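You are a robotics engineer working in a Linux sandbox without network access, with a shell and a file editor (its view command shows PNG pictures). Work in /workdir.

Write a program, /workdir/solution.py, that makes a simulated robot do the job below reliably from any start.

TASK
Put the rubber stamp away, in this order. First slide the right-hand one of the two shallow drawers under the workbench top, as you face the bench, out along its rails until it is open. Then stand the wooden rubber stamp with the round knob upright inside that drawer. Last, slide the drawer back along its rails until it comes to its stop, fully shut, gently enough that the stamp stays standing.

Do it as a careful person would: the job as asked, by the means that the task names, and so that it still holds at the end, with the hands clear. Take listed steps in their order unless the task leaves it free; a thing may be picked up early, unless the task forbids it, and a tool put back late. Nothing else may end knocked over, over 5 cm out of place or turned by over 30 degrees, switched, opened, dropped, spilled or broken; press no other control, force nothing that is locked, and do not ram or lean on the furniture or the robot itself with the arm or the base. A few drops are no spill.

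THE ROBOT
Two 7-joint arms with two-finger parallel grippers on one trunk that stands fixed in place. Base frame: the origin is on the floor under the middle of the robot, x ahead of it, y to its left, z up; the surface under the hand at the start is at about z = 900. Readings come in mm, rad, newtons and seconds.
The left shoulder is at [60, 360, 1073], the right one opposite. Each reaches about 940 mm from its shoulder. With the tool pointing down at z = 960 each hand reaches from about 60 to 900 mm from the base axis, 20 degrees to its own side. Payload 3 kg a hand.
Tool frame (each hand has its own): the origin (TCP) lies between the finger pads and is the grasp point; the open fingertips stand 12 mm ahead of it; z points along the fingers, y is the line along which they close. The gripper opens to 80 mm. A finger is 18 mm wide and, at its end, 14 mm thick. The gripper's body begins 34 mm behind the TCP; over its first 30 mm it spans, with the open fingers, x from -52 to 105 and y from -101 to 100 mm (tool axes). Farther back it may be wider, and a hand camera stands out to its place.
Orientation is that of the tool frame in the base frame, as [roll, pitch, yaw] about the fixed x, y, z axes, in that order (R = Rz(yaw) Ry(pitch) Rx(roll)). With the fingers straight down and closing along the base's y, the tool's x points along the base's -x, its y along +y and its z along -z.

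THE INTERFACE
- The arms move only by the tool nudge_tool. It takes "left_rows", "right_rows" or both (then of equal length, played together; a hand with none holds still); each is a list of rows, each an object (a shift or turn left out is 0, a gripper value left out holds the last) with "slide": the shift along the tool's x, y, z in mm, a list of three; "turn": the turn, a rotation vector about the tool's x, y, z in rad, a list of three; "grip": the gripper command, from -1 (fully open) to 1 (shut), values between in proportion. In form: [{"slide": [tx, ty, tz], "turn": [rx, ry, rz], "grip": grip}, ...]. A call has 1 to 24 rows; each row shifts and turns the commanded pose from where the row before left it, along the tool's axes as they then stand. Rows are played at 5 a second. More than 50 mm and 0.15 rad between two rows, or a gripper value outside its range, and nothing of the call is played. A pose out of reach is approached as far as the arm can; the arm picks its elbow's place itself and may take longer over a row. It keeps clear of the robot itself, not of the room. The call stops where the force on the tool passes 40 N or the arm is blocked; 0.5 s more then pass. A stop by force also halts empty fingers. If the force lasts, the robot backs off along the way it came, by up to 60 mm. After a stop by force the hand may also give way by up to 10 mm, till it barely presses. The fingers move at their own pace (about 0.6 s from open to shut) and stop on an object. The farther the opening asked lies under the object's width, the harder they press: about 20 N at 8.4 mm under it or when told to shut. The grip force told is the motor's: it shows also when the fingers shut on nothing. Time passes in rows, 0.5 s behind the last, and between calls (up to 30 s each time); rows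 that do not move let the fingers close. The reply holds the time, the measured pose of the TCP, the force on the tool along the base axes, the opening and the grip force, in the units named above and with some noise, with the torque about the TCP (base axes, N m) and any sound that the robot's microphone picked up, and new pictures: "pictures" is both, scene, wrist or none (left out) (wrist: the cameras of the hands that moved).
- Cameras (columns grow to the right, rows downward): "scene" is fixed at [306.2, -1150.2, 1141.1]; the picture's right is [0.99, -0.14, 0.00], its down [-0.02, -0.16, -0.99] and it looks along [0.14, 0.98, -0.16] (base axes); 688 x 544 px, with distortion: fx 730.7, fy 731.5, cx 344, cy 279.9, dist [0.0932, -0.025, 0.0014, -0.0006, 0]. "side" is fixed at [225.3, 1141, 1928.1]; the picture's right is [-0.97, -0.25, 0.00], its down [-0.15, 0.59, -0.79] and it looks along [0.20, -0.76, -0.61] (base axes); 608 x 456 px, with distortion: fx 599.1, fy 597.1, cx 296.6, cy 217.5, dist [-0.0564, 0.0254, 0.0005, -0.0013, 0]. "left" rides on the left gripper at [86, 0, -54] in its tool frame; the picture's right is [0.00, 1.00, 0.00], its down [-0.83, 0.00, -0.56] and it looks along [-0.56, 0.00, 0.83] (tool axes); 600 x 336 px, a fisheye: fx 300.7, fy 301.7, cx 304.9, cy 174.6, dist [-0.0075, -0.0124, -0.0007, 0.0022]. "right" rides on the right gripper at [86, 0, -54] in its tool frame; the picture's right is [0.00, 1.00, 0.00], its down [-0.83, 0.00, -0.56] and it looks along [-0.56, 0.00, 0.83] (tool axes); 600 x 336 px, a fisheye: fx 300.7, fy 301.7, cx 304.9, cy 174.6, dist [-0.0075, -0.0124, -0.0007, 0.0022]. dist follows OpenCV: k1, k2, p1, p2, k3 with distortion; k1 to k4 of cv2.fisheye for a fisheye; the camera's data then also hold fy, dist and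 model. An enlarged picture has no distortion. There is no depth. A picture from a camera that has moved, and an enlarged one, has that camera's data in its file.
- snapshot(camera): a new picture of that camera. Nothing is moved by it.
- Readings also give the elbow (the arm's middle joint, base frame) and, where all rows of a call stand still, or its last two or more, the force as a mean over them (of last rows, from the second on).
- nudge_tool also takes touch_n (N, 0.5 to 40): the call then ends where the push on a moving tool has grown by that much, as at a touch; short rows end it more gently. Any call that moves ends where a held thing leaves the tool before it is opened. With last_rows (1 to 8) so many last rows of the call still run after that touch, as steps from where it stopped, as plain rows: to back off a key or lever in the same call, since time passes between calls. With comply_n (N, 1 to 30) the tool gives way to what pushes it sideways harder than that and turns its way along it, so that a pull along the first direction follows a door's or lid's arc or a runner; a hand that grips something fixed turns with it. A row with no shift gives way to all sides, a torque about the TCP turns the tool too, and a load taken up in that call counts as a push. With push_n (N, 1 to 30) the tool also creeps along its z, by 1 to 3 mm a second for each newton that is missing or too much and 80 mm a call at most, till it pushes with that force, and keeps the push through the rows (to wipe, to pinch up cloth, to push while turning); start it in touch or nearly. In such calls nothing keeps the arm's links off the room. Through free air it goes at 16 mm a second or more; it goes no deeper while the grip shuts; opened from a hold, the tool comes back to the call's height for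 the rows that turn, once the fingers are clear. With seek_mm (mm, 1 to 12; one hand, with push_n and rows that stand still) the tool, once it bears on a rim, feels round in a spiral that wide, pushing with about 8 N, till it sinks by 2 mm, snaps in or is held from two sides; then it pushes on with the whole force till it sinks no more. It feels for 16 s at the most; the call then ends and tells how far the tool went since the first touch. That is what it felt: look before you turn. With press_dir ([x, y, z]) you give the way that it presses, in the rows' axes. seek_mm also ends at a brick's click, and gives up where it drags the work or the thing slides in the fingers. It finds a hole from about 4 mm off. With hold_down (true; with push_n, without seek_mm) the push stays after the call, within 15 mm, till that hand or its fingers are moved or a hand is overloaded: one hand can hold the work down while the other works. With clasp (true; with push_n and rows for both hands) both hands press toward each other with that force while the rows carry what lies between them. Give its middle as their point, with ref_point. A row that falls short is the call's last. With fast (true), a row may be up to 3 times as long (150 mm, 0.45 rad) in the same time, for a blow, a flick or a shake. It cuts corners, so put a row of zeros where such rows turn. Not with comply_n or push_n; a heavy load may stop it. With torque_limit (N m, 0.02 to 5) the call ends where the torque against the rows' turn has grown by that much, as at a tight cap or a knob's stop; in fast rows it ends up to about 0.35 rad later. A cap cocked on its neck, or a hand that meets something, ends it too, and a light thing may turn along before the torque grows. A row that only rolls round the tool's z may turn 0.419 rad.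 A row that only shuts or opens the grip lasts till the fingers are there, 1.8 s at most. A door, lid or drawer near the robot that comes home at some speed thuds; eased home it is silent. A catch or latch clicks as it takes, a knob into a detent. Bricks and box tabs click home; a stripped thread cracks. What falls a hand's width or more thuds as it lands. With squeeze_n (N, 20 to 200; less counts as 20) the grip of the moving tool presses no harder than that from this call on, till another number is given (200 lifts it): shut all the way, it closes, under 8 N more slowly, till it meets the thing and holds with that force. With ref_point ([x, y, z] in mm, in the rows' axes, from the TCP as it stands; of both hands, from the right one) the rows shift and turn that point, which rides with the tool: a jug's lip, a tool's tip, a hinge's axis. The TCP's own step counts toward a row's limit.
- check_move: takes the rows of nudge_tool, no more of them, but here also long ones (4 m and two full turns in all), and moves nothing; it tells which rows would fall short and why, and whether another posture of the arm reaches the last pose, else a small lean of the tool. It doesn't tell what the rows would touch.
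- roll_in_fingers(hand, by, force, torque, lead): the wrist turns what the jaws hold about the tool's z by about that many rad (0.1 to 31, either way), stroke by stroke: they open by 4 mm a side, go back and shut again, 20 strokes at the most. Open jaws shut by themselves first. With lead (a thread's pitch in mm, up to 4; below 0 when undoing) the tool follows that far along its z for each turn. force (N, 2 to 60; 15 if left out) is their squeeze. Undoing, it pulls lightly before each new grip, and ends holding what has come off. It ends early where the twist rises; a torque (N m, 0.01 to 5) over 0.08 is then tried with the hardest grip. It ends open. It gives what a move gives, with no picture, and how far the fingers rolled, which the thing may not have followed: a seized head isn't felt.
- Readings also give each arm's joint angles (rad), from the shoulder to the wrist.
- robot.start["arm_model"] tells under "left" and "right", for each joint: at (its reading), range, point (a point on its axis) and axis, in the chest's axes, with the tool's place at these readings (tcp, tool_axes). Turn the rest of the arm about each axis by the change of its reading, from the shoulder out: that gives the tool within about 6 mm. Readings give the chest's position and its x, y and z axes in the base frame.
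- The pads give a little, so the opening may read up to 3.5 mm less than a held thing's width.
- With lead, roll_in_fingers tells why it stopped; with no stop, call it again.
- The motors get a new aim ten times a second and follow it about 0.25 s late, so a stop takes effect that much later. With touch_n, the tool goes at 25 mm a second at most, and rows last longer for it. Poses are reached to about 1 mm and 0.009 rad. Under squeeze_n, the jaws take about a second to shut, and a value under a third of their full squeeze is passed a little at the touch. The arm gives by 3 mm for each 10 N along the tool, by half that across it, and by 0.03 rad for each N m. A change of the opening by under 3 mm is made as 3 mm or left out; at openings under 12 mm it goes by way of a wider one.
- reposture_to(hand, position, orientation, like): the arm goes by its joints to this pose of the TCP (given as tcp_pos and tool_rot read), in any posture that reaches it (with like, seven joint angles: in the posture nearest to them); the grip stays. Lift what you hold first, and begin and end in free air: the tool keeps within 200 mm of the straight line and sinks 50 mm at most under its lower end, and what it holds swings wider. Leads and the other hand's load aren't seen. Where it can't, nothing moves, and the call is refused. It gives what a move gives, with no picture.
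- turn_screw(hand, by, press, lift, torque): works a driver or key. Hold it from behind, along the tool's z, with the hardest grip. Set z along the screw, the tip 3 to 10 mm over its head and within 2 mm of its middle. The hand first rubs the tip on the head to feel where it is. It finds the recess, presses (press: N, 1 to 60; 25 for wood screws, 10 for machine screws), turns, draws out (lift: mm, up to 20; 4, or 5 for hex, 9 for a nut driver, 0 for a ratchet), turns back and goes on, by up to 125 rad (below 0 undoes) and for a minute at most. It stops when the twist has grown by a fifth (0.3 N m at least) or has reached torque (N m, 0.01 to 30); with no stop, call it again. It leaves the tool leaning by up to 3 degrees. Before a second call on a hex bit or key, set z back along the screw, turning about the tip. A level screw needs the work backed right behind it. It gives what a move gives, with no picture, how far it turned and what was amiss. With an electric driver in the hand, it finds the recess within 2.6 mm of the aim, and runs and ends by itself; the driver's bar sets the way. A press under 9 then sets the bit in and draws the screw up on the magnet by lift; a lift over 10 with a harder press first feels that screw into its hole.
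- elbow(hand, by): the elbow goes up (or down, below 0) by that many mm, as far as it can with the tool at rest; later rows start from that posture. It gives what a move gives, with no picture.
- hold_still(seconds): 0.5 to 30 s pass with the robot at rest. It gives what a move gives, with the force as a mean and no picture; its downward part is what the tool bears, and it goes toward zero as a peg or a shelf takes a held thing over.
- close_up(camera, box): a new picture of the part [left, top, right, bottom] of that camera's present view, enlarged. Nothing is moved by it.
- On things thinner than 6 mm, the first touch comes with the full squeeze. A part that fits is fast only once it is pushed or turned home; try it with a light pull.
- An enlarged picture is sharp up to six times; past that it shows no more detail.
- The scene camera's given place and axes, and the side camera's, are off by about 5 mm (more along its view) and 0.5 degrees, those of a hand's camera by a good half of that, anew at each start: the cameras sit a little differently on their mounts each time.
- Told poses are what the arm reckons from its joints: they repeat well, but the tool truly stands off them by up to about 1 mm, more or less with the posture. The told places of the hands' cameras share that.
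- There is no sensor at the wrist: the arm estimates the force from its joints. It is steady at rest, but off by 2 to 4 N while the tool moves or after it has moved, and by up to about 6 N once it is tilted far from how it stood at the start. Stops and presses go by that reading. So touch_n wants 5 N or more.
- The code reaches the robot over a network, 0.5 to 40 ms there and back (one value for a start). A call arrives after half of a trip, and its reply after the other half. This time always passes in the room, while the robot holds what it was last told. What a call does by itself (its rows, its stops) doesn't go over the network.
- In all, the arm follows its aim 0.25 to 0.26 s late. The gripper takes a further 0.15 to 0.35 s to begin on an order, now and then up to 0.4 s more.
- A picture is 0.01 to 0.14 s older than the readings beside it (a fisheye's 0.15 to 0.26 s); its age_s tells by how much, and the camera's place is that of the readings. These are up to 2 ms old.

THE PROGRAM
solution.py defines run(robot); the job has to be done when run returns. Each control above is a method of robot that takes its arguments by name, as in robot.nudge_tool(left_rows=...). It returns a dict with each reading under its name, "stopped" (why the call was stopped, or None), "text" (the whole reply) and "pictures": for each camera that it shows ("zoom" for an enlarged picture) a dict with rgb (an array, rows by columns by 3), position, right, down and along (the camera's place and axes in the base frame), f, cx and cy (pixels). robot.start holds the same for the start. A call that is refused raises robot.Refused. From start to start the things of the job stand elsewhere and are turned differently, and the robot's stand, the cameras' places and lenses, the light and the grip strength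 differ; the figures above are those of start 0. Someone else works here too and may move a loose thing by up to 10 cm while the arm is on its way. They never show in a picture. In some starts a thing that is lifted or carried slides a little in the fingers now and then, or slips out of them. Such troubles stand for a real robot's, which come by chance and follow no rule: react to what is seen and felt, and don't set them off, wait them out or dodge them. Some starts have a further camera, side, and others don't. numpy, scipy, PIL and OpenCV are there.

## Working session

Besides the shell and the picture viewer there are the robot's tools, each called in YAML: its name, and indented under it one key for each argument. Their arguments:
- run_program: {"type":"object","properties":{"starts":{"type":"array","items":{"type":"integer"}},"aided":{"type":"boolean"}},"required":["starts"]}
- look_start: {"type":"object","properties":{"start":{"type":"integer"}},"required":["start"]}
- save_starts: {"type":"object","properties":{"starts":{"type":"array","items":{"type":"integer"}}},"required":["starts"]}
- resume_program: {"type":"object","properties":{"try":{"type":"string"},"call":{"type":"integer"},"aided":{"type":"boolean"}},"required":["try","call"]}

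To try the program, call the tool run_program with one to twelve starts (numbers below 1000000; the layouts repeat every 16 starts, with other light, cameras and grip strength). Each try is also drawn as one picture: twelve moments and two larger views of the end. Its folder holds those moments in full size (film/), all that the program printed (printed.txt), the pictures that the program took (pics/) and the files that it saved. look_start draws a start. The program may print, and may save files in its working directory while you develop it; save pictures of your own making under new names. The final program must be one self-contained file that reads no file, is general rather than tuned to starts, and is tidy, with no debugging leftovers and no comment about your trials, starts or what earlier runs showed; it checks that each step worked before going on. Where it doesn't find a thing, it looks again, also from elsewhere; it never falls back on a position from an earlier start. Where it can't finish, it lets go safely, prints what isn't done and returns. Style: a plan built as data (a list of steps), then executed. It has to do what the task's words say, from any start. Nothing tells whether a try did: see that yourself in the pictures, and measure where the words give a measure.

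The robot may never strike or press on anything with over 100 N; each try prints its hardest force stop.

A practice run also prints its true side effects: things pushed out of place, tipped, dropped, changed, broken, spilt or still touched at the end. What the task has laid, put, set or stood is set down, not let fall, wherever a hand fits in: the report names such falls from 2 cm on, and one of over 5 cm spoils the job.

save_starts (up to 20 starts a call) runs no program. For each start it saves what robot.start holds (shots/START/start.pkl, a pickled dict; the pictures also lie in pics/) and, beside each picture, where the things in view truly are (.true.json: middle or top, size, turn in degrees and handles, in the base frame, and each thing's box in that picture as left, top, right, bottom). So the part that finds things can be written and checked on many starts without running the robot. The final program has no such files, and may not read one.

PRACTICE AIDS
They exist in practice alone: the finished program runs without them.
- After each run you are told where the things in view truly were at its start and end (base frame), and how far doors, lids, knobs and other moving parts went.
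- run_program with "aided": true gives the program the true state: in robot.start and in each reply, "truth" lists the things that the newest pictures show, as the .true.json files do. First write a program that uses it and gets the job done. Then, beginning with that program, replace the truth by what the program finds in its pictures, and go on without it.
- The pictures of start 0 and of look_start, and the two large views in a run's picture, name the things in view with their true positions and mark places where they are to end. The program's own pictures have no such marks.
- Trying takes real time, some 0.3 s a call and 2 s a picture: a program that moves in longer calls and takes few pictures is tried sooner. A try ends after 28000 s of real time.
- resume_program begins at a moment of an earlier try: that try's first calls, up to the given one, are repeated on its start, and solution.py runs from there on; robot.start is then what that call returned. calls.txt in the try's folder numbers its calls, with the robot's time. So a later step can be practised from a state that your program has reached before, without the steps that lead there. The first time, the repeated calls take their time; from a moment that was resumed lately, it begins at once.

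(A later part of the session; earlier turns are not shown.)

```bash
                self.last_spot[2] = self.bench.top_z
        require(touched, "the stamp met nothing to stand on")
        hand.set_jaws(FULL_OPENING)

    def check_stamp(self):
        self.find_stamp()
        stamp = self.find.stamp
        require(stamp.upright and self.bench.in_drawer(stamp.knob), "the stamp does not stand in the drawer yet")


# ---------------------------------------------------------------- the plan

@dataclass
class Step:
    """After a failure the plan goes on from the step back_to, or with this one, while tries are left."""
    what: str
    action: Callable
    back_to: Callable = None
    tries: int = 3


PLAN = [
    Step("find the workbench", Job.find_bench),
    Step("find the right-hand drawer's handle", Job.find_handle, back_to=Job.find_bench),
    Step("measure the handle", Job.measure_handle, back_to=Job.find_handle),
    Step("ease the drawer off its catch", Job.ease_off_catch),
    Step("slide the drawer open", Job.pull_open),
    Step("find the stamp", Job.find_stamp, tries=2),
    Step("pick the stamp up by its knob", Job.pick_up, back_to=Job.find_stamp, tries=6),
    Step("set the stamp down", Job.set_down, back_to=Job.find_stamp, tries=6),
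    Step("see that the stamp stands in the drawer", Job.check_stamp, back_to=Job.find_stamp, tries=6),
    Step("slide the drawer in", Job.push_in),
    Step("ease the drawer home", Job.ease_home),
    Step("feel that the drawer is shut", Job.check_shut),
    Step("take the hands clear", Job.park_hands),
]


def attempt(robot, action, job):
    """Run an action; returns why it failed, or None."""
    try:
        action(job)
    except (Failed, robot.Refused) as reason:
        return str(reason)
    return None


def run(robot):
    job = Job(robot)
    actions, tries_left = [step.action for step in PLAN], [step.tries for step in PLAN]
    index = 0
    while index < len(PLAN):
        step = PLAN[index]
        reason = attempt(robot, step.action, job)
        if reason is None:
            index += 1
            continue
        print(f"Could not {step.what}: {reason}.")
        attempt(robot, Job.let_go, job)
        tries_left[index] -= 1
        if not tries_left[index]:
            attempt(robot, Job.park_hands, job)
            print("Not done: " + "; ".join(step.what for step in PLAN[index:]) + ".")
            return
        index = actions.index(step.back_to or step.action)
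    print("The stamp stands in the drawer and the drawer is shut.")
E
cat > p_dev.py <<'E'


# ---- development logging
import builtins, traceback
def dlog(*a):
    with open('log.txt','a') as f: builtins.print(*a,file=f)
class Spy:
    def __init__(s,r): s.r=r; s.start=r.start; s.Refused=r.Refused; s.n=0; s.truth={}; s.checks=0; s.note(r.start)
    def note(s,rep):
        for t in rep.get('truth',[]) or []:
            for k in ('stamp','drawer'):
                if k in t['name']: s.truth[k]=t
    def __getattr__(s,name):
        def call(**k):
            s.n+=1
            try: rep=getattr(s.r,name)(**k)
            except s.r.Refused as e: dlog('   refused',name,str(e)[:200]); raise
            if name=='snapshot': s.truth.pop('stamp',None)
            s.note(rep)
            if name=='check_move':
                s.checks+=1
                if 'fall short' in rep['text']: dlog('     check:',list(k)[0][0],len(list(k.values())[0]),rep['text'][:130].replace('\n',' '))
            if name in('nudge_tool','reposture_to'):
                n=k.get('hand') or ('left' if 'left_rows' in k else 'right')
                extra=[x[:120] for x in rep['text'].split('\n') if not x.startswith(('left_','right_','clock','chest','stops so')) and 'joints allow' not in x]
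                dlog(f"    . {s.n} {name[:5]} {n[0]} t={rep['clock']} p={rep[n+'_tcp_pos']} F={rep[n+'_contact_force']} w={rep[n+'_gripper_width']} g={rep[n+'_grasp_force']} q={np.round(rep[n+'_joint angles'],1).tolist()}",extra or '')
            return rep
        return call
_run=run; _attempt=attempt; _fit_stamp=fit_stamp; _plan_move=plan_move; _fit_propped=fit_propped
R1=lambda x:np.round(x,1).tolist()
def desc(st): return f"mid={R1(st.knob-23*st.rot[:,2])} tilt={np.degrees(np.arccos(np.clip(st.rot[2,2],-1,1))):.0f}"
def fit_stamp(view,bench):
    f=_fit_stamp(view,bench); t=SPY.truth.get('stamp')
    dlog('  fit',SPY.n,f and f"{desc(f.stamp)} q={f.quality:.2f}",'| true',t and (t['centre'],t['tilt']),t and f and f"err={R1((f.stamp.knob-23*f.stamp.rot[:,2]-t['centre'])@view.tool_rot)}"); return f
def fit_propped(a,b):
    f=_fit_propped(a,b)
    if f is not a: dlog('  PROPPED',desc(f.stamp),round(f.quality,2))
    return f
def plan_move(*a):
    c=SPY.checks; m=_plan_move(*a); g,p=m.grasp,m.carry[-1]
    dlog(f"  plan {m.hand.name} grasp yaw={g.yaw:.2f} lean={g.lean:.2f} -> {R1(a[2].local(p.pos))} yaw={p.yaw:.2f} lean={p.lean:.2f} height={m.carry[1].pos[2]:.0f} upright={m.outcome.upright} checks={SPY.checks-c}"); return m
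def attempt(robot,action,job):
    n=SPY.n; r=_attempt(robot,action,job); b=job.bench
    dlog(action.__name__,f'[{n}-{SPY.n}]',r and 'FAILED '+r[:150] or 'ok',b and action.__name__ not in('find_stamp','pick_up','set_down','check_stamp','let_go') and f"bar={R1(b.bar)} yaw={np.degrees(b.yaw):.2f} slid={b.slid:.1f}" or '')
    return r
def run(robot):
    global SPY
    SPY=Spy(robot); _run(SPY)
E
cat > mk.sh <<'E'
cd /workdir; cat p_head.py p_vision.py p_motion.py p_job.py "$@" > solution.py; python -c "import ast;ast.parse(open('solution.py').read())"; python -m pyflakes solution.py 2>/dev/null | head
E
sh mk.sh p_dev.py; python - <<'E'
import sys; sys.path.insert(0,'/workdir')
exec(open('/workdir/solution.py').read())
print(len(HAND_POINTS),len(WRIST_POINTS),Bench(np.array([534,-405,798.]),-np.pi/4).free_travel(),Bench(np.array([564,141,798.]),0).free_travel())
E
```

```text
1800 152 238.0 438.0
```

run_program:
  starts: [19,29,31]
  aided: true

```text
start 19: the program ran to its end; ended at 180 s after 109 calls; force stops 1, the hardest at 40 N; side effects: none; picture: runs/010_start19/film.png
truly, at the start (base frame, mm): right dispatch bench drawer middle [845.0, 91.0, 778.0], slid to 0.0 (shut 0.0, open 415.0); rubber stamp middle [673.0, 169.0, 939.0], turned -167.0 degrees; stock card middle [748.0, 460.0, 900.0], turned -90.0 degrees; stock card middle [738.0, 300.0, 900.0], turned -85.0 degrees; boxed bulb middle [778.0, 620.0, 957.0], turned -77.0 degrees; boxed bulb middle [748.0, 730.0, 957.0], turned -90.0 degrees; desk fan vanes middle [901.0, -270.0, 1165.0], turned to 0.0 degrees (shut 0.0, open 180.0); desk fan speed dial middle [873.0, -270.0, 947.0], turned to 0.0 degrees (shut 0.0, open 120.0)
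truly, at the end (base frame, mm): right dispatch bench drawer middle [845.0, 91.0, 778.0], slid to -0.0 (shut 0.0, open 415.0); rubber stamp middle [948.0, 168.0, 786.0], turned -166.0 degrees
truly, parts that move: right dispatch bench drawer slides from 0 (shut) to 415 (open) mm: 0 at the start, 0 to 415 on the way, -0 at the end; desk fan vanes turns from 0 (shut) to 180 (open) degrees: 0 at the start, 0 to 0 on the way, 0 at the end; desk fan speed dial turns from 0 (shut) to 120 (open) degrees: 0 at the start, 0 to 0 on the way, 0 at the end; ink pad lid turns from 0 (shut) to 180 (open) degrees: 180 at the start, 180 to 180 on the way, 180 at the end
The stamp stands in the drawer and the drawer is shut.

start 29: the program ran to its end; ended at 351 s after 244 calls; force stops 0; side effects: none; picture: runs/010_start29/film.png
truly, at the start (base frame, mm): right dispatch bench drawer middle [845.0, 41.0, 778.0], slid to 0.0 (shut 0.0, open 415.0); rubber stamp middle [917.0, 277.0, 939.0], turned -76.0 degrees; stock card middle [748.0, 410.0, 900.0], turned -90.0 degrees; boxed bulb middle [778.0, 570.0, 957.0], turned -77.0 degrees; stock card middle [738.0, 250.0, 900.0], turned -85.0 degrees; boxed bulb middle [748.0, 680.0, 957.0], turned -90.0 degrees; desk fan vanes middle [901.0, -320.0, 1165.0], turned to 0.0 degrees (shut 0.0, open 180.0); desk fan speed dial middle [873.0, -320.0, 947.0], turned to 0.0 degrees (shut 0.0, open 120.0)
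truly, at the end (base frame, mm): right dispatch bench drawer middle [845.0, 41.0, 778.0], slid to 0.0 (shut 0.0, open 415.0); rubber stamp middle [949.0, 187.0, 786.0], turned -1.0 degrees
truly, parts that move: right dispatch bench drawer slides from 0 (shut) to 415 (open) mm: 0 at the start, 0 to 415 on the way, 0 at the end; desk fan vanes turns from 0 (shut) to 180 (open) degrees: 0 at the start, 0 to 0 on the way, 0 at the end; desk fan speed dial turns from 0 (shut) to 120 (open) degrees: 0 at the start, 0 to 0 on the way, 0 at the end; ink pad lid turns from 0 (shut) to 180 (open) degrees: 180 at the start, 180 to 180 on the way, 180 at the end; right open carton flap turns from 0 (shut) to 150 (open) degrees: 118 at the start, 118 to 118 on the way, 118 at the end; front open carton flap turns from 0 (shut) to 150 (open) degrees: 135 at the start, 135 to 135 on the way, 135 at the end
Could not set the stamp down: the left hand stopped in row 8 (left hand): the held thing left the tool; the commanded pose is now the measured one.
Could not set the stamp down: the left hand stopped in row 10 (left hand): the held thing left the tool; the commanded pose is now the measured one.
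Could not set the stamp down: the left hand stopped in row 7 (left hand): the held thing left the tool; the commanded pose is now the measured one.
Could not see that the stamp stands in the drawer: the stamp does not stand in the drawer yet.
The stamp stands in the drawer and the drawer is shut.

start 31: the program ran to its end; ended at 158 s after 107 calls; force stops 0; side effects: none; picture: runs/010_start31/film.png
truly, at the start (base frame, mm): right dispatch bench drawer middle [662.0, -533.0, 778.0], slid to 0.0 (shut 0.0, open 415.0); rubber stamp middle [486.0, -561.0, 939.0], turned 123.0 degrees; stock card middle [734.0, -310.0, 900.0], turned -130.0 degrees; stock card middle [854.0, -204.0, 900.0], turned -135.0 degrees; desk fan vanes middle [446.0, -828.0, 1165.0], turned to 0.0 degrees (shut 0.0, open 180.0); desk fan speed dial middle [426.0, -808.0, 947.0], turned to 0.0 degrees (shut 0.0, open 120.0)
truly, at the end (base frame, mm): right dispatch bench drawer middle [662.0, -533.0, 778.0], slid to 0.0 (shut 0.0, open 415.0); rubber stamp middle [527.0, -610.0, 786.0], turned 103.0 degrees; desk fan vanes middle [446.0, -828.0, 1165.0], turned to 0.0 degrees (shut 0.0, open 180.0)
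truly, parts that move: right dispatch bench drawer slides from 0 (shut) to 415 (open) mm: 0 at the start, 0 to 239.3 on the way, 0 at the end; desk fan vanes turns from 0 (shut) to 180 (open) degrees: 0 at the start, 0 to 0 on the way, 0 at the end; desk fan speed dial turns from 0 (shut) to 120 (open) degrees: 0 at the start, 0 to 0 on the way, 0 at the end; ink pad lid turns from 0 (shut) to 180 (open) degrees: 180 at the start, 180 to 180 on the way, 180 at the end; spray bottle trigger turns from 0 (shut) to 20 (open) degrees: -0 at the start, -0 to -0 on the way, -0 at the end
The stamp stands in the drawer and the drawer is shut.
```

```bash
cd /workdir && ls && wc -l p_*.py && ls runs | tail -8
```

```text
body.py
body_aided.py
brief.sh
cam.py
dev.py
kin.py
kin_core.py
lib0.py
mk.sh
p_dev.py
p_head.py
p_job.py
p_motion.py
p_vision.py
pics
runs
sheet.py
shots
solution.py
start0
t1.py
t10.py
t11.py
t12.py
t13.py
t14.py
t15.py
t2.py
t3.py
t4.py
t5.py
t6.py
t7.py
t8.py
t8b.py
t9.py
tools_list.py
v
   48 p_dev.py
  231 p_head.py
  375 p_job.py
  219 p_motion.py
  240 p_vision.py
 1113 total
009_start19
009_start20
009_start23
009_start25
009_start26
010_start19
010_start29
010_start31
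```

```bash
cd /workdir && cat p_head.py p_motion.py
```

```text
"""Put the rubber stamp away in the right-hand drawer of the workbench.

The hand cameras find the bench, the handle and the stamp; touch finds the drawer's stops and its floor.
PLAN, at the end of the file, lists the steps. Lengths are mm, angles rad, forces N; positions are in the
robot's base frame.
"""
from dataclasses import dataclass, replace
from itertools import product
from typing import Callable

import cv2
import numpy as np
from scipy.ndimage import map_coordinates
from scipy.optimize import minimize
from scipy.spatial.transform import Rotation

UP = np.array([0.0, 0.0, 1.0])

# The robot.
SHOULDER = {"left": np.array([60.0, 360.0, 1073.0]), "right": np.array([60.0, -360.0, 1073.0])}
PARK = {"left": np.array([330.0, 420.0, 1200.0]), "right": np.array([330.0, -420.0, 1200.0])}
STAND_FRONT, STAND_HALF_WIDTH = 160.0, 490.0
WRIST_OVER_TOOL = [1.0, 0.3, -0.1, 2.2, -1.7, 0.7, -2.3]
ELBOW_UP = [0.5, 0.0, 0.2, 1.9, 0.0, 1.25, 0.7]
WRIST_ROLL_MIDDLE = {"left": -0.785, "right": 0.785}
GIVE_PER_NEWTON = 0.15

# The hand, in its tool frame.
FULL_OPENING, FINGERTIP, PAD_MIDDLE = 80.0, 12.7, 2.5
CAMERA, CAMERA_AIM = np.array([86.0, 0.0, -54.0]), 0.42
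PAD_OUTLINE = np.array([[9, 9.5, 9.4], [9, -0.8, 9.3], [-7.8, 0.7, 11.4],
                        [-8, 0.5, -5.6], [-8.4, 8.7, -5.6], [9, 9.7, -4.6]])
HAND_BOXES = [((-30, 30), (-101, 101), (-105, -36)), ((-52, 105), (-26, 26), (-85, -42)),
              ((-48, 48), (-85, 85), (-150, -105)), ((-48, 48), (-48, 48), (-275, -150))]
WRIST_BEHIND, WRIST_ASIDE, WRIST_RADIUS = 212.0, 88.0, 58.0

# The bench, measured from the middle of the shut drawer's handle bar.
TOP_Z, TOP_LENGTH, TOP_DEPTH, TOP_THICKNESS, TOP_OVERHANG = 900.0, 1880.0, 600.0, 36.0, 16.0
BAR_BELOW_TOP, BAR_FROM_END, BAR_RADIUS = 102.0, 518.0, 6.0
HALF_BOW = [(0, 8), (0, 20), (1, 32), (3, 44), (7, 54), (15, 61), (40, 56), (40, 72)]
FRONT_OUTER, FRONT_INNER, RIM_ABOVE_BAR, FLOOR_BELOW_BAR = 40.0, 58.0, 60.0, 51.0
DRAWER_HALF_WIDTH, DRAWER_INNER_HALF_WIDTH = 422.0, 390.0
AJAR, LEAST_OPEN, LONGEST_PULL = 110.0, 200.0, 480.0
DIP = 0.84

# The stamp, measured from the middle of its sole; its handle as (height, radius).
BLOCK = (31.0, 16.0, 19.0)
NECK = [(18, 8), (37.5, 6.7)]
KNOB = [(37.5, 6.7), (55, 13.3), (62.5, 15), (69, 13.6), (74, 9.5), (77, 4)]
KNOB_HEIGHT, KNOB_WIDTH = 62.0, 30.0

# Colours as log(red / green) and log(green / blue); the stamp's is counted from the bench's wood.
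GREY, WOOD, STAMP_OVER_WOOD = np.array([-0.04, 0.02]), np.array([0.13, 0.26]), np.array([0.16, 0.19])


class Failed(Exception):
    """A step did not do what it should."""


def require(condition, otherwise):
    if not condition:
        raise Failed(otherwise)


# ---------------------------------------------------------------- geometry

def unit(v):
    return v / np.linalg.norm(v, axis=-1, keepdims=True)


def distance(a, b):
    return np.linalg.norm(a - b)


def wrap(angle):
    return (angle + np.pi) % (2 * np.pi) - np.pi


def heading(yaw):
    return np.array([np.cos(yaw), np.sin(yaw), 0.0])


def bearing(v):
    return np.arctan2(v[1], v[0])


def grid(*ranges):
    return np.stack(np.meshgrid(*ranges, indexing="ij"), -1).reshape(-1, len(ranges)).astype(float)


def span(reach, step):
    return np.arange(-reach, reach + step / 2, step)


def climb(score, start, steps):
    """The nearest maximum of score and its value; steps give the scale of each unknown."""
    simplex = np.vstack([np.zeros(len(steps)), np.eye(len(steps))])
    found = minimize(lambda x: -score(start + x * steps), simplex[0], method="Nelder-Mead",
                     options={"initial_simplex": simplex, "xatol": 0.05, "fatol": 1e-3})
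    return start + found.x * steps, -found.fun


@dataclass
class Pose:
    """A hand with level jaws: the fingers point down and lean toward yaw; the camera rides behind them."""
    pos: np.ndarray
    yaw: float
    lean: float = 0.0

    @property
    def rot(self):
        z = np.sin(self.lean) * heading(self.yaw) - np.cos(self.lean) * UP
        y = heading(self.yaw + np.pi / 2)
        return np.column_stack([np.cross(y, z), y, z])

    def back(self, by):
        return replace(self, pos=self.pos - by * self.rot[:, 2])

    def at_height(self, z):
        return replace(self, pos=np.append(self.pos[:2], z))


def between(poses, step=np.inf, turn=0.5):
    """The way through poses, without the first, cut into pieces no longer than step and turn."""
    way = []
    for a, b in zip(poses, poses[1:]):
        count = max(distance(a.pos, b.pos) / step, abs(b.yaw - a.yaw) / turn, abs(b.lean - a.lean) / turn, 1)
        way += [Pose(a.pos + part * (b.pos - a.pos), a.yaw + part * (b.yaw - a.yaw), a.lean + part * (b.lean - a.lean))
                for part in np.linspace(0, 1, int(np.ceil(count)) + 1)[1:]]
    return way


@dataclass
class Bench:
    """The bench's frame: from the shut handle's middle, into the bench, to the left and up."""
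    bar: np.ndarray
    yaw: float
    slid: float = 0.0

    @property
    def axes(self):
        return np.column_stack([heading(self.yaw), heading(self.yaw + np.pi / 2), UP])

    @property
    def inward(self):
        return heading(self.yaw)

    @property
    def top_z(self):
        return self.bar[2] + BAR_BELOW_TOP

    @property
    def floor_z(self):
        return self.bar[2] - FLOOR_BELOW_BAR

    def at(self, inward=0.0, left=0.0, up=0.0):
        return self.place(np.array([inward, left, up]))

    def place(self, points):
        return self.bar + points @ self.axes.T

    def local(self, points):
        return (points - self.bar) @ self.axes

    def on_top(self, point):
        inward, left, _ = self.local(point)
        return (point[2] > self.top_z and -TOP_OVERHANG - 20 < inward < TOP_DEPTH - 100
                and 0 < left + BAR_FROM_END < TOP_LENGTH)

    def in_drawer(self, point):
        inward, left, _ = self.local(point)
        return (point[2] < self.top_z and FRONT_INNER < inward + self.slid < TOP_DEPTH
                and abs(left) < DRAWER_INNER_HALF_WIDTH)

    def clearance(self, points):
        """How far the nearest of points is from the top, and from the drawer's walls and floor."""
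        inward, left, up = self.local(points).T
        top = np.maximum(-TOP_OVERHANG - inward, np.abs(up - BAR_BELOW_TOP + TOP_THICKNESS / 2) - TOP_THICKNESS / 2)
        inside = np.minimum.reduce([inward + self.slid - FRONT_INNER, DRAWER_INNER_HALF_WIDTH - np.abs(left),
                                    up + FLOOR_BELOW_BAR])
        return np.minimum(top, np.maximum(inside, up - RIM_ABOVE_BAR)).min()

    def free_travel(self):
        """How far the drawer can come out before its front nears the robot's stand."""
        for slid in np.arange(0, LONGEST_PULL, 2):
            x, y, _ = self.place(grid([FRONT_OUTER - slid - 8], span(DRAWER_HALF_WIDTH, 2), [0])).T
            if ((x < STAND_FRONT) & (np.abs(y) < STAND_HALF_WIDTH)).any():
                break
        return slid


def rings(profile):
    return np.array([radius * heading(angle) + height * UP
                     for height, radius in profile for angle in np.arange(16) * np.pi / 8])


BLOCK_CORNERS = grid([-1, 1], [-1, 1], [0, 1]) * BLOCK
STAMP_PARTS = [BLOCK_CORNERS * [0.95, 0.86, 0.76] + 3.5 * UP, rings(NECK), rings(KNOB)]
STAMP_RESTS = [Rotation.from_euler(axis, angle).as_matrix() for axis, angle in (("x", 0), ("x", 1.59), ("y", 1.92))]


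@dataclass
class Stamp:
    """The stamp's pose: the middle of its knob, and its axes."""
    knob: np.ndarray
    rot: np.ndarray

    @classmethod
    def resting(cls, x, y, yaw, rest, surface):
        rot = Rotation.from_euler("z", yaw).as_matrix() @ rest
        return cls(np.array([x, y, surface - cls(np.zeros(3), rot).lowest]), rot)

    def place(self, points):
        return self.knob + (points - KNOB_HEIGHT * UP) @ self.rot.T

    def carried(self, start, end):
        """Where the stamp is after the hand that holds it has gone from start to end."""
        turn = end.rot @ start.rot.T
        return Stamp(end.pos + turn @ (self.knob - start.pos), turn @ self.rot)

    @property
    def outline(self):
        return self.place(np.vstack(STAMP_PARTS))

    @property
    def lowest(self):
        return min(self.place(BLOCK_CORNERS)[:, 2].min(), self.knob[2] - KNOB_WIDTH / 2)

    @property
    def upright(self):
        return self.rot[2, 2] > np.cos(0.35)


# ---------------------------------------------------------------- motion

class Hand:
    """One arm with its gripper and camera. Both hands share the latest readings."""

    def __init__(self, robot, name, readings):
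        self.robot, self.name, self.readings = robot, name, readings
        self.mount_error = None
        self.pose = Pose(self.pos, bearing(self.rot[:, 1]) - np.pi / 2)
        self.parked = False

    def read(self, key):
        return np.array(self.readings[f"{self.name}_{key}"], float)

    @property
    def pos(self):
        return self.read("tcp_pos")

    @property
    def rot(self):
        return Rotation.from_euler("xyz", self.read("tool_rot")).as_matrix()

    @property
    def force(self):
        return self.read("contact_force")

    def holds(self, width):
        return self.read("grasp_force") > 8 and abs(self.read("gripper_width") - width) < 0.3 * width

    def azimuth(self, point):
        return bearing(point - SHOULDER[self.name])

    def unwound(self, yaw, point):
        """The turn of yaw that lies within the range of the wrist's roll."""
        middle = self.azimuth(point) + WRIST_ROLL_MIDDLE[self.name]
        return middle + wrap(yaw - middle)

    def rows(self, path, step, turn=0.14):
        """Rows that lead in straight lines through the (position, axes) pairs of path."""
        pos, rot, rows = self.pos, self.rot, []
        for goal, goal_rot in path:
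            twist = Rotation.from_matrix(rot.T @ goal_rot).as_rotvec()
            count = int(np.ceil(max(distance(goal, pos) / step, np.linalg.norm(twist) / turn, 1)))
            for _ in range(count):
                rows.append({"slide": (rot.T @ (goal - pos) / count).tolist(), "turn": (twist / count).tolist()})
                rot = rot @ Rotation.from_rotvec(twist / count).as_matrix()
            pos = goal
        return rows

    def play(self, rows, **options):
        """Play rows; returns why they ended early, or None."""
        self.parked = False
        for first in range(0, len(rows), 24):
            reply = self.robot.nudge_tool(**{f"{self.name}_rows": rows[first:first + 24]}, **options)
            self.readings.update(reply)
            require("out of reach" not in reply["text"], f"the {self.name} hand cannot reach that far")
            if reply["stopped"]:
                return reply["stopped"]
        return None

    def shift(self, by, step=10.0, **options):
        """Move the commanded pose by a vector; returns why that ended early, or None."""
        return self.play(self.rows([(self.pos + by, self.rot)], step), **options)

    def feel(self, by, touch_n=7.0):
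        """Creep by a vector; True if the tool met something on the way."""
        return self.shift(by, step=4.0, touch_n=touch_n) is not None

    def follow(self, path, step=45.0, **options):
        """Go through the (position, axes) pairs of path in free air."""
        why = self.play(self.rows(path, step), **options)
        if not why and distance(self.pos, path[-1][0]) > 2.5:
            why = self.play(self.rows(path[-1:], step), **options)
        require(not why, f"the {self.name} hand {why}")

    def path(self, poses):
        return [(pose.pos, pose.rot) for pose in between([replace(self.pose, pos=self.pos), *poses])]

    def travel(self, poses, **options):
        path, self.pose = self.path(poses), poses[-1]
        self.follow(path, **options)

    def can_follow(self, path):
        try:
            reply = self.robot.check_move(**{f"{self.name}_rows": self.rows(path, step=4000.0, turn=7.0)})
        except self.robot.Refused:
            return False
        return "fall short" not in reply["text"]

    def reposture(self, pos, rot, like):
        orientation = Rotation.from_matrix(rot).as_euler("xyz").tolist()
        self.parked = False
        self.readings.update(
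            self.robot.reposture_to(hand=self.name, position=pos.tolist(), orientation=orientation, like=like))
        require(not self.readings["stopped"] and distance(self.pos, pos) < 15, f"the {self.name} arm is stuck")

    def set_jaws(self, opening):
        self.play([{"grip": 1 - 2 * opening / FULL_OPENING}, {}, {}])

    def view(self, picture):
        """A picture just taken by this hand; the first that shows the open pads well calibrates the camera."""
        taken = (picture, self.pos, self.rot, float(self.read("gripper_width")))
        if self.mount_error is None and taken[-1] > FULL_OPENING - 3:
            self.mount_error = fit_mount_error(View(*taken, np.zeros(3)))
        return View(*taken, np.zeros(3) if self.mount_error is None else self.mount_error)

    def look(self):
        self.readings.update(self.robot.hold_still(seconds=0.6))
        return self.view(self.robot.snapshot(camera=self.name)["pictures"][self.name])


# ---------------------------------------------------------------- planning a move of the stamp

def box_surface(box):
    points = grid(*(np.linspace(low, high, int((high - low) / 12) + 2) for low, high in box))
    return points[(np.isclose(points, np.array(box)[:, 0]) | np.isclose(points, np.array(box)[:, 1])).any(1)]


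HAND_POINTS = np.vstack([box_surface(box) for box in HAND_BOXES])
WRIST_POINTS = WRIST_RADIUS * unit(box_surface([(-24, 24)] * 3))


def has_room(bench, hand, poses, margin=7.0):
    """Whether the hand's body and wrist keep clear of the bench and the drawer in all these poses."""
    for pose in poses:
        rot = pose.rot
        wrist = pose.pos - WRIST_BEHIND * rot[:, 2]
        to_elbow = SHOULDER[hand.name] + 150 * UP - wrist
        wrist += WRIST_ASIDE * unit(to_elbow - rot[:, 2] * (to_elbow @ rot[:, 2]))
        if bench.clearance(np.vstack([pose.pos + HAND_POINTS @ rot.T, wrist + WRIST_POINTS])) < margin:
            return False
    return True


@dataclass
class Move:
    """One pick and place: the way in to the grasp, and the way from there to where the stamp is set down."""
    hand: Hand
    stamp: Stamp
    approach: list
    carry: list

    @property
    def grasp(self):
        return self.carry[0]

    @property
    def outcome(self):
        return self.stamp.carried(self.grasp, self.carry[-1])


def grasps(hand, stamp, bench):
    """Ways to take the knob, each with its cost; a lying stamp is taken across its length."""
    azimuth = hand.azimuth(stamp.knob)
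    reach = np.linalg.norm((stamp.knob - SHOULDER[hand.name])[:2])
    easy_lean = np.interp(reach + 0.5 * (bench.top_z + KNOB_HEIGHT - stamp.knob[2]), [640, 760, 870], [0, 0.35, 0.73])
    if stamp.upright:
        yaws, leans = [bench.yaw, *(azimuth + span(1.5, 0.5))], [easy_lean, *span(0.5, 0.25), 0.73]
    else:
        yaws, leans = bearing(stamp.rot[:, 2]) + np.array([0, np.pi]), [-0.7, -0.55, *span(0.4, 0.2)]
    for yaw, lean in product(yaws, leans):
        pose = Pose(stamp.knob, hand.unwound(yaw, stamp.knob), lean).back(0 if stamp.upright else PAD_MIDDLE + 1.5)
        off = pose.yaw - azimuth
        yield reach / 300 + np.hypot(lean * np.cos(off) - easy_lean, lean * np.sin(off)) + 0.3 * abs(off), pose


def placements(hand, stamp, grasp, bench, spots, stand):
    """Hand poses that put the held stamp on one of the spots, stood up or as it is, the easiest first."""
    tilt = np.arctan2(stamp.rot[:, 2] @ heading(grasp.yaw), stamp.rot[2, 2])
    lean = grasp.lean + tilt - np.sign(tilt) * min(abs(tilt), 0.15) if stand else grasp.lean
    options = []
    for rank, spot in enumerate(spots):
        azimuth = hand.azimuth(spot)
        for yaw in (azimuth, *(bench.yaw + np.arange(8) * np.pi / 4)):
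            pose = Pose(spot, hand.unwound(yaw, spot), lean)
            pose = pose.at_height(2 * spot[2] - stamp.carried(grasp, pose).lowest)
            if spot[2] > bench.floor_z + 50 and abs(lean) > 0.8 and pose.rot[:, 2] @ bench.inward < 0.4:
                continue
            outstretched = max(0, pose.rot[:, 2] @ heading(azimuth) - 0.3)
            options.append((0.1 * rank + 0.3 * abs(pose.yaw - azimuth) + 3 * outstretched, pose))
    return [pose for _, pose in sorted(options, key=lambda option: option[0]) if has_room(bench, hand, [pose])]


def carry_between(hand, stamp, grasp, place, bench):
    """The lowest way from grasp to place on which the hand and the stamp have room, or None."""
    for surface, slant in product((bench.floor_z, bench.top_z), (0, 1)):
        height = surface + KNOB_HEIGHT + 45
        if height < max(grasp.pos[2], place.pos[2]) + 30:
            continue
        lifted = grasp.back(slant * (height - grasp.pos[2]) / np.cos(grasp.lean)).at_height(height)
        carry = [grasp, lifted, place.at_height(height), place]
        way = between(carry, step=25, turn=0.2)
        block = np.vstack([stamp.carried(grasp, pose).place(BLOCK_CORNERS) for pose in way])
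        if bench.clearance(block + 12 * UP) > 6 and has_room(bench, hand, way):
            return carry
    return None


def plan_move(hands, stamp, bench, goals):
    """The easiest move that fits and is in reach, toward the first of the (spots, stand) goals that has one."""
    options = sorted(((cost, hand, pose) for hand in hands for cost, pose in grasps(hand, stamp, bench)),
                     key=lambda option: option[0])
    approaches = {}
    for spots, stand in goals:
        for index, (_, hand, grasp) in enumerate(options):
            if index not in approaches:
                inward, left, _ = bench.local(grasp.back(110).pos)
                way = [replace(grasp, pos=bench.at(min(inward, -120), left, 330)), grasp.back(110), grasp]
                fits = has_room(bench, hand, between(way, step=25)[::-1]) and hand.can_follow(hand.path(way))
                approaches[index] = way if fits else None
            if approaches[index] is None:
                continue
            for place in placements(hand, stamp, grasp, bench, spots, stand)[:8]:
                carry = carry_between(hand, stamp, grasp, place, bench)
                if carry and hand.can_follow(hand.path(approaches[index] + carry[1:])):
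                    return Move(hand, stamp, approaches[index][:-1], carry)
    raise Failed("the stamp is where no hand can take it")
```

```bash
cd /workdir && cat p_job.py
```

```text
# ---------------------------------------------------------------- the job

class Job:
    """The steps of the job and what they have found out so far."""

    def __init__(self, robot):
        readings = dict(robot.start)
        self.hands = [Hand(robot, name, readings) for name in SHOULDER]
        self.bench_views = [hand.view(robot.start["pictures"][hand.name]) for hand in self.hands]
        self.bench = None
        self.puller = None
        self.at_handle = False
        self.handle_view = None
        self.grip_depth = -PAD_MIDDLE
        self.rest_force = np.zeros(3)
        self.last_spot = None
        self.top_view = None
        self.find = None
        self.move = None

    # Getting about

    def by_nearness(self, point):
        return sorted(self.hands, key=lambda hand: distance(SHOULDER[hand.name], point))

    def bar_rot(self, dip):
        """Tool axes at the handle: the jaws close across the bar, the fingers dip below the horizontal."""
        z = np.cos(dip) * self.bench.inward - np.sin(dip) * UP
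        x = self.bench.axes[:, 1] * (1 if self.puller.name == "right" else -1)
        return np.column_stack([x, np.cross(z, x), z])

    def rise(self, hand):
        """Take an empty hand out of the drawer or off the top, and straighten its arm in free air."""
        bench = self.bench
        if self.at_handle and hand is self.puller:
            ajar = hand.pos - hand.rot[:, 2] * (35 if bench.slid > AJAR - 20 else 80)
            above = np.append((ajar + 15 * bench.inward)[:2], bench.bar[2] + 135)
            clear = bench.at(-170, 0, 270)
            hand.follow([(ajar, hand.rot), (above, hand.rot if bench.slid > AJAR - 20 else self.bar_rot(0.3)),
                         (clear, self.bar_rot(DIP))])
        else:
            inward, left, up = bench.local(hand.pos)
            if up > 190 and abs(hand.pose.lean) < 0.5 and abs(hand.pose.yaw - hand.azimuth(hand.pos)) < 1.5:
                return
            now = replace(hand.pose, pos=hand.pos)
            out = now.at_height(max(now.pos[2], bench.top_z + 130))
            if not has_room(bench, hand, between([now, out], step=25), margin=3) and abs(now.lean) < 1:
                out = now.back((out.pos[2] - now.pos[2]) / np.cos(now.lean))
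            clear = bench.at(np.clip(inward, -190, -150), left, 300)
            hand.follow([(out.pos, hand.rot), (clear, hand.rot)])
        hand.pose = Pose(clear, bench.yaw)
        hand.reposture(clear, hand.pose.rot, ELBOW_UP)
        self.at_handle = False
        hand.set_jaws(FULL_OPENING)

    def park(self, hand):
        if not hand.parked:
            if self.bench:
                self.rise(hand)
            hand.travel([Pose(PARK[hand.name], 0.0)])
            hand.parked = True

    def park_hands(self):
        for hand in self.hands:
            self.park(hand)

    def make_way(self, hand):
        self.park(self.hands[1 - self.hands.index(hand)])

    def look_from(self, pose):
        """A view from pose by the nearer hand that reaches it, or None."""
        for hand in self.by_nearness(pose.pos):
            self.make_way(hand)
            self.rise(hand)
            way = [pose.at_height(max(pose.pos[2], self.bench.top_z + 200)), pose]
            if hand.can_follow(hand.path(way)):
                hand.travel(way)
                return hand.look()
        return None

    def let_go(self):
        """Set down what a hand still holds and open the jaws."""
        for hand in self.hands:
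            if self.at_handle and hand is self.puller:
                hand.set_jaws(32)
            elif not hand.parked:
                if hand.holds(KNOB_WIDTH):
                    hand.feel(-UP * (hand.pos[2] - self.bench.floor_z))
                hand.set_jaws(FULL_OPENING)

    # The bench and its drawer

    def find_bench(self):
        """Fit the bench to the views from the parked hands, then to views of its right end till it settles."""
        self.park_hands()
        turn = (len(self.bench_views) % 3 - 2) * 0.7 if self.bench_views[2:] else 0.0
        for hand in self.hands:
            hand.travel([Pose(PARK[hand.name], turn * np.sign(-SHOULDER[hand.name][1]))])
            self.bench_views.append(hand.look())
        self.bench, _ = fit_outline(self.bench_views)
        for inward, left in ((-190, -200), (-220, -380), (-260, 0)):
            view = self.look_from(Pose(self.bench.at(inward, left, 370), self.bench.yaw))
            self.bench_views += [view] if view else []
            before = self.bench
            self.bench, end_seen = fit_outline(self.bench_views)
            if end_seen and distance(before.bar, self.bench.bar) < 60 and abs(before.yaw - self.bench.yaw) < 0.1:
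                return
        raise Failed("the bench's right end is not in view")

    def find_handle(self):
        """Look at the top's edge and the handle under it from near by."""
        for inward, left, up in ((-110, 0, 175), (-150, -90, 200), (-150, 90, 200)):
            view = self.look_from(Pose(self.bench.at(inward, left, up), self.bench.yaw, 0.4))
            if view:
                bench = fit_edge(view, self.bench)
                bench.bar, quality = fit_handle([view], bench, (10, 200, 0))
                if quality > 0.5:
                    self.bench, self.handle_view = bench, view
                    self.puller = self.by_nearness(bench.at(-200))[0]
                    return
        raise Failed("no handle is in view under the top")

    def turn_to_handle(self):
        """Bring the pulling arm into the posture in which its wrist stays above the drawer."""
        if not self.at_handle:
            self.make_way(self.puller)
            self.rise(self.puller)
            self.puller.travel([Pose(self.bench.at(-170, 0, 300), self.bench.yaw)])
            self.puller.set_jaws(32)
            self.puller.reposture(self.bench.at(-170, 0, 270), self.bar_rot(DIP), WRIST_OVER_TOOL)
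            self.at_handle = True

    def touch_bar(self, touch_n=7.0):
        """Feel for the bar with shut fingertips; returns how far inward of its shut place it is."""
        hand = self.puller
        hand.follow([(self.bench.at(-42), self.bar_rot(0))], step=15)
        hand.set_jaws(0)
        require(hand.feel(self.bench.inward * 42, touch_n), "the fingertips did not meet the handle")
        inward = self.bench.local(hand.pos)[0] + FINGERTIP + BAR_RADIUS
        hand.shift(self.bench.inward * -12)
        return inward

    def measure_handle(self):
        """A level look gives the bar's height, a touch its depth."""
        self.turn_to_handle()
        self.puller.follow([(self.bench.at(-90), self.bar_rot(0))])
        bar, quality = fit_handle([self.handle_view, self.puller.look()], self.bench, (16, 12, 24))
        require(quality > 0.5, "the handle is not where it seemed to be")
        if abs(bar[2] - self.bench.bar[2]) < 8:
            bar[2] = self.bench.bar[2]
        self.bench.bar = bar
        self.bench.bar = self.bench.at(self.touch_bar())

    def take_bar(self, dip, depth=-PAD_MIDDLE):
        """Grip the bar where the drawer now stands, with the tool's origin depth beyond the bar's middle."""
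        hand, rot = self.puller, self.bar_rot(dip)
        grip = self.bench.at(-self.bench.slid) + depth * rot[:, 2]
        hand.set_jaws(32)
        if distance(hand.pos, grip) > 100:
            hand.follow([(grip + 135 * UP - 10 * self.bench.inward, rot), (grip - 35 * rot[:, 2], rot)])
        hand.follow([(grip, rot)], step=5, touch_n=10)
        self.rest_force, self.grip_depth = hand.force, depth * np.cos(dip)
        hand.set_jaws(0)
        require(hand.holds(2 * BAR_RADIUS), "the fingers missed the handle")

    def slide(self, to, step, **options):
        """Slide the held drawer till it is out by that much, giving way sideways; True if it came to a stop."""
        hand, bench = self.puller, self.bench
        legs = int(np.ceil(abs(to - bench.slid) / 90))
        for leg in [(bench.slid - to) / max(legs, 1)] * legs:
            side = hand.force - self.rest_force
            side -= bench.inward * (side @ bench.inward)
            stopped = hand.shift(bench.inward * leg + GIVE_PER_NEWTON * side * (np.abs(side) > 3), step, **options)
            bench.slid = max(self.grip_depth - bench.local(hand.pos)[0], 0)
            require(hand.holds(2 * BAR_RADIUS), "the handle slipped out of the fingers")
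            if stopped:
                return True
        return False

    def ease_off_catch(self):
        self.bench.slid = 0.0
        self.puller.set_jaws(32)
        self.puller.follow([(self.bench.at(-30), self.bar_rot(0))], step=15)
        self.take_bar(0, depth=1.0)
        require(not self.slide(24, step=2) and not self.slide(AJAR, step=12), "the drawer does not come out")
        self.bench.slid -= 2.0

    def pull_open(self):
        """Pull with the hand dipped, to the rails' end or as far as the robot's own stand leaves room."""
        self.take_bar(DIP)
        stop = -np.inf
        while self.slide(self.bench.free_travel(), step=5, touch_n=12) and self.bench.slid > stop + 4:
            stop = self.bench.slid
            self.slide(stop - 6, step=3)
        self.slide(self.bench.slid - 2, step=3)
        require(self.bench.slid > LEAST_OPEN, "the drawer does not open far enough")
        self.puller.set_jaws(32)
        self.rise(self.puller)

    def push_in(self):
        self.turn_to_handle()
        self.take_bar(DIP)
        require(not self.slide(AJAR, step=12), "the drawer is blocked")

    def ease_home(self):
        self.take_bar(0)
        require(not self.slide(26, step=8), "the drawer is blocked")
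        for _ in range(3):
            if self.slide(-12, step=2, touch_n=15) and self.bench.slid < 6:
                break
        self.puller.set_jaws(32)

    def check_shut(self):
        """The bar has to be where it was at first; if it is not, press the drawer home and feel again."""
        self.bench.slid = 0.0
        if self.touch_bar() < -1.2:
            self.touch_bar(touch_n=28)
            require(self.touch_bar() > -1.2, "the drawer is not fully shut")

    # The stamp

    def look_at(self, spot):
        """A view of a spot on the top from the front, or of one in the drawer from above."""
        pose, height = (Pose(spot, self.bench.yaw, 0.35), 260) if spot[2] > self.bench.bar[2] else \
            (Pose(spot, self.bench.yaw, -0.1), 330)
        sight = replace(pose, lean=pose.lean + CAMERA_AIM).rot[:, 2]
        return self.look_from(replace(pose, pos=spot + sight * height / sight[2] - pose.rot @ CAMERA))

    def find_stamp(self):
        """Look where the stamp was last, then all over the top and the drawer, till it shows clearly."""
        bench = self.bench
        spots = [*bench.place(grid([60, 200], [0, 280, -280], [BAR_BELOW_TOP])),
                 *bench.place(grid([-90, 150 - bench.slid], [0, 230, -230], [-FLOOR_BELOW_BAR]))]
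        if self.last_spot is not None:
            spots.sort(key=lambda spot: np.linalg.norm((spot - self.last_spot)[:2]))
            spots.insert(0, self.last_spot)
        finds = []
        for spot in spots:
            view = self.look_at(spot)
            find = view and fit_stamp(view, bench)
            if view and self.top_view is None:
                self.top_view = view
            finds += [find] if find else []
            if find and find.quality > 0.72 - 0.08 * (len(finds) - 1):
                break
        require(finds, "the stamp is nowhere in view")
        self.find = max(finds, key=lambda find: find.quality)
        self.last_spot = np.append(self.find.stamp.knob[:2], self.find.sighting.surface)

    def goals(self, stamp):
        """Where to put the stamp: upright in the drawer, else upright on the top, else lying where there is room."""
        bench = self.bench
        lefts = [np.clip(bench.local(stamp.knob)[1], -150, 150), 0, -100, 100, -200, 200]
        drawer = bench.place(grid([-130, -100, -180, -80], lefts[:4], [-FLOOR_BELOW_BAR]))
        drawer = [spot for spot in drawer if bench.in_drawer(spot - 50 * bench.inward)]
        patch = grid(span(40, 10), span(50, 10), [0]) @ bench.axes.T
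        top = [spot for spot in bench.place(grid([45], lefts, [BAR_BELOW_TOP]))
               if (self.top_view.sample(self.top_view.wood, spot + patch) > 0.5).mean() > 0.9]
        roomy = [bench.at((FRONT_INNER - bench.slid - TOP_OVERHANG) / 2, left, -FLOOR_BELOW_BAR) for left in lefts[:2]]
        return [(drawer, True), (top, True), (roomy if bench.slid > 330 else top, False)]

    def pick_up(self):
        """Close in on the knob, looking again on the way since it may have been moved."""
        self.move, closer = None, 0
        for _ in range(6):
            stamp = self.find.stamp
            if self.move is None or distance(stamp.knob, self.move.stamp.knob) > 20 \
                    or stamp.rot[:, 2] @ self.move.stamp.rot[:, 2] < np.cos(0.2):
                for hand in self.hands:
                    self.rise(hand)
                self.make_way(self.by_nearness(stamp.knob)[0])
                self.move, closer = plan_move(self.hands, stamp, self.bench, self.goals(stamp)), 0
                self.make_way(self.move.hand)
                self.move.hand.travel(self.move.approach)
            hand = self.move.hand
            grasp = replace(self.move.grasp, pos=self.move.grasp.pos + stamp.knob - self.move.stamp.knob)
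            if closer == 2:
                break
            if closer:
                hand.travel([grasp.back(60)], step=20)
            find = fit_stamp(hand.look(), self.bench)
            require(find, "the stamp is no longer where it was")
            self.find, closer = fit_propped(find, self.find), closer + 1
        else:
            raise Failed("the stamp does not stay in one place")
        hand.travel([grasp.back(40)], step=20)
        hand.feel(grasp.pos - hand.pos, touch_n=8)
        require(distance(hand.pos, grasp.pos) < 5, "something is in the way of the hand")
        view = hand.look()
        require(mean_seen(view.sample(view.stamp, stamp.knob + 0.15 * WRIST_POINTS), 0) > 0.3,
                "the knob is not between the fingers")
        hand.set_jaws(0)
        require(hand.holds(KNOB_WIDTH), "the fingers missed the knob")
        self.move.carry[1] = replace(self.move.carry[1], pos=self.move.carry[1].pos + grasp.pos - self.move.grasp.pos)

    def set_down(self):
        """Carry the stamp, lower it till it touches, and let go."""
        hand, (_, lifted, over, place) = self.move.hand, self.move.carry
        try:
            hand.travel([lifted], step=12)
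            hand.travel([over], step=25)
            hand.travel([place.at_height(place.pos[2] + 25)], step=20)
            touched = hand.feel(-40 * UP, touch_n=6)
            require(hand.holds(KNOB_WIDTH), "the stamp slipped out of the fingers")
        finally:
            self.last_spot = np.append(hand.pos[:2], self.bench.floor_z)
            if self.bench.on_top(hand.pos):
                self.last_spot[2] = self.bench.top_z
        require(touched, "the stamp met nothing to stand on")
        hand.set_jaws(FULL_OPENING)

    def check_stamp(self):
        self.find_stamp()
        stamp = self.find.stamp
        require(stamp.upright and self.bench.in_drawer(stamp.knob), "the stamp does not stand in the drawer yet")


# ---------------------------------------------------------------- the plan

@dataclass
class Step:
    """After a failure the plan goes on from the step back_to, or with this one, while tries are left."""
    what: str
    action: Callable
    back_to: Callable = None
    tries: int = 3


PLAN = [
    Step("find the workbench", Job.find_bench),
    Step("find the right-hand drawer's handle", Job.find_handle, back_to=Job.find_bench),
    Step("measure the handle", Job.measure_handle, back_to=Job.find_handle),
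    Step("ease the drawer off its catch", Job.ease_off_catch),
    Step("slide the drawer open", Job.pull_open),
    Step("find the stamp", Job.find_stamp, tries=2),
    Step("pick the stamp up by its knob", Job.pick_up, back_to=Job.find_stamp, tries=6),
    Step("set the stamp down", Job.set_down, back_to=Job.find_stamp, tries=6),
    Step("see that the stamp stands in the drawer", Job.check_stamp, back_to=Job.find_stamp, tries=6),
    Step("slide the drawer in", Job.push_in),
    Step("ease the drawer home", Job.ease_home),
    Step("feel that the drawer is shut", Job.check_shut),
    Step("take the hands clear", Job.park_hands),
]


def attempt(robot, action, job):
    """Run an action; returns why it failed, or None."""
    try:
        action(job)
    except (Failed, robot.Refused) as reason:
        return str(reason)
    return None


def run(robot):
    job = Job(robot)
    actions, tries_left = [step.action for step in PLAN], [step.tries for step in PLAN]
    index = 0
    while index < len(PLAN):
        step = PLAN[index]
        reason = attempt(robot, step.action, job)
        if reason is None:
            index += 1
            continue
        print(f"Could not {step.what}: {reason}.")
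        attempt(robot, Job.let_go, job)
        tries_left[index] -= 1
        if not tries_left[index]:
            attempt(robot, Job.park_hands, job)
            print("Not done: " + "; ".join(step.what for step in PLAN[index:]) + ".")
            return
        index = actions.index(step.back_to or step.action)
    print("The stamp stands in the drawer and the drawer is shut.")
```

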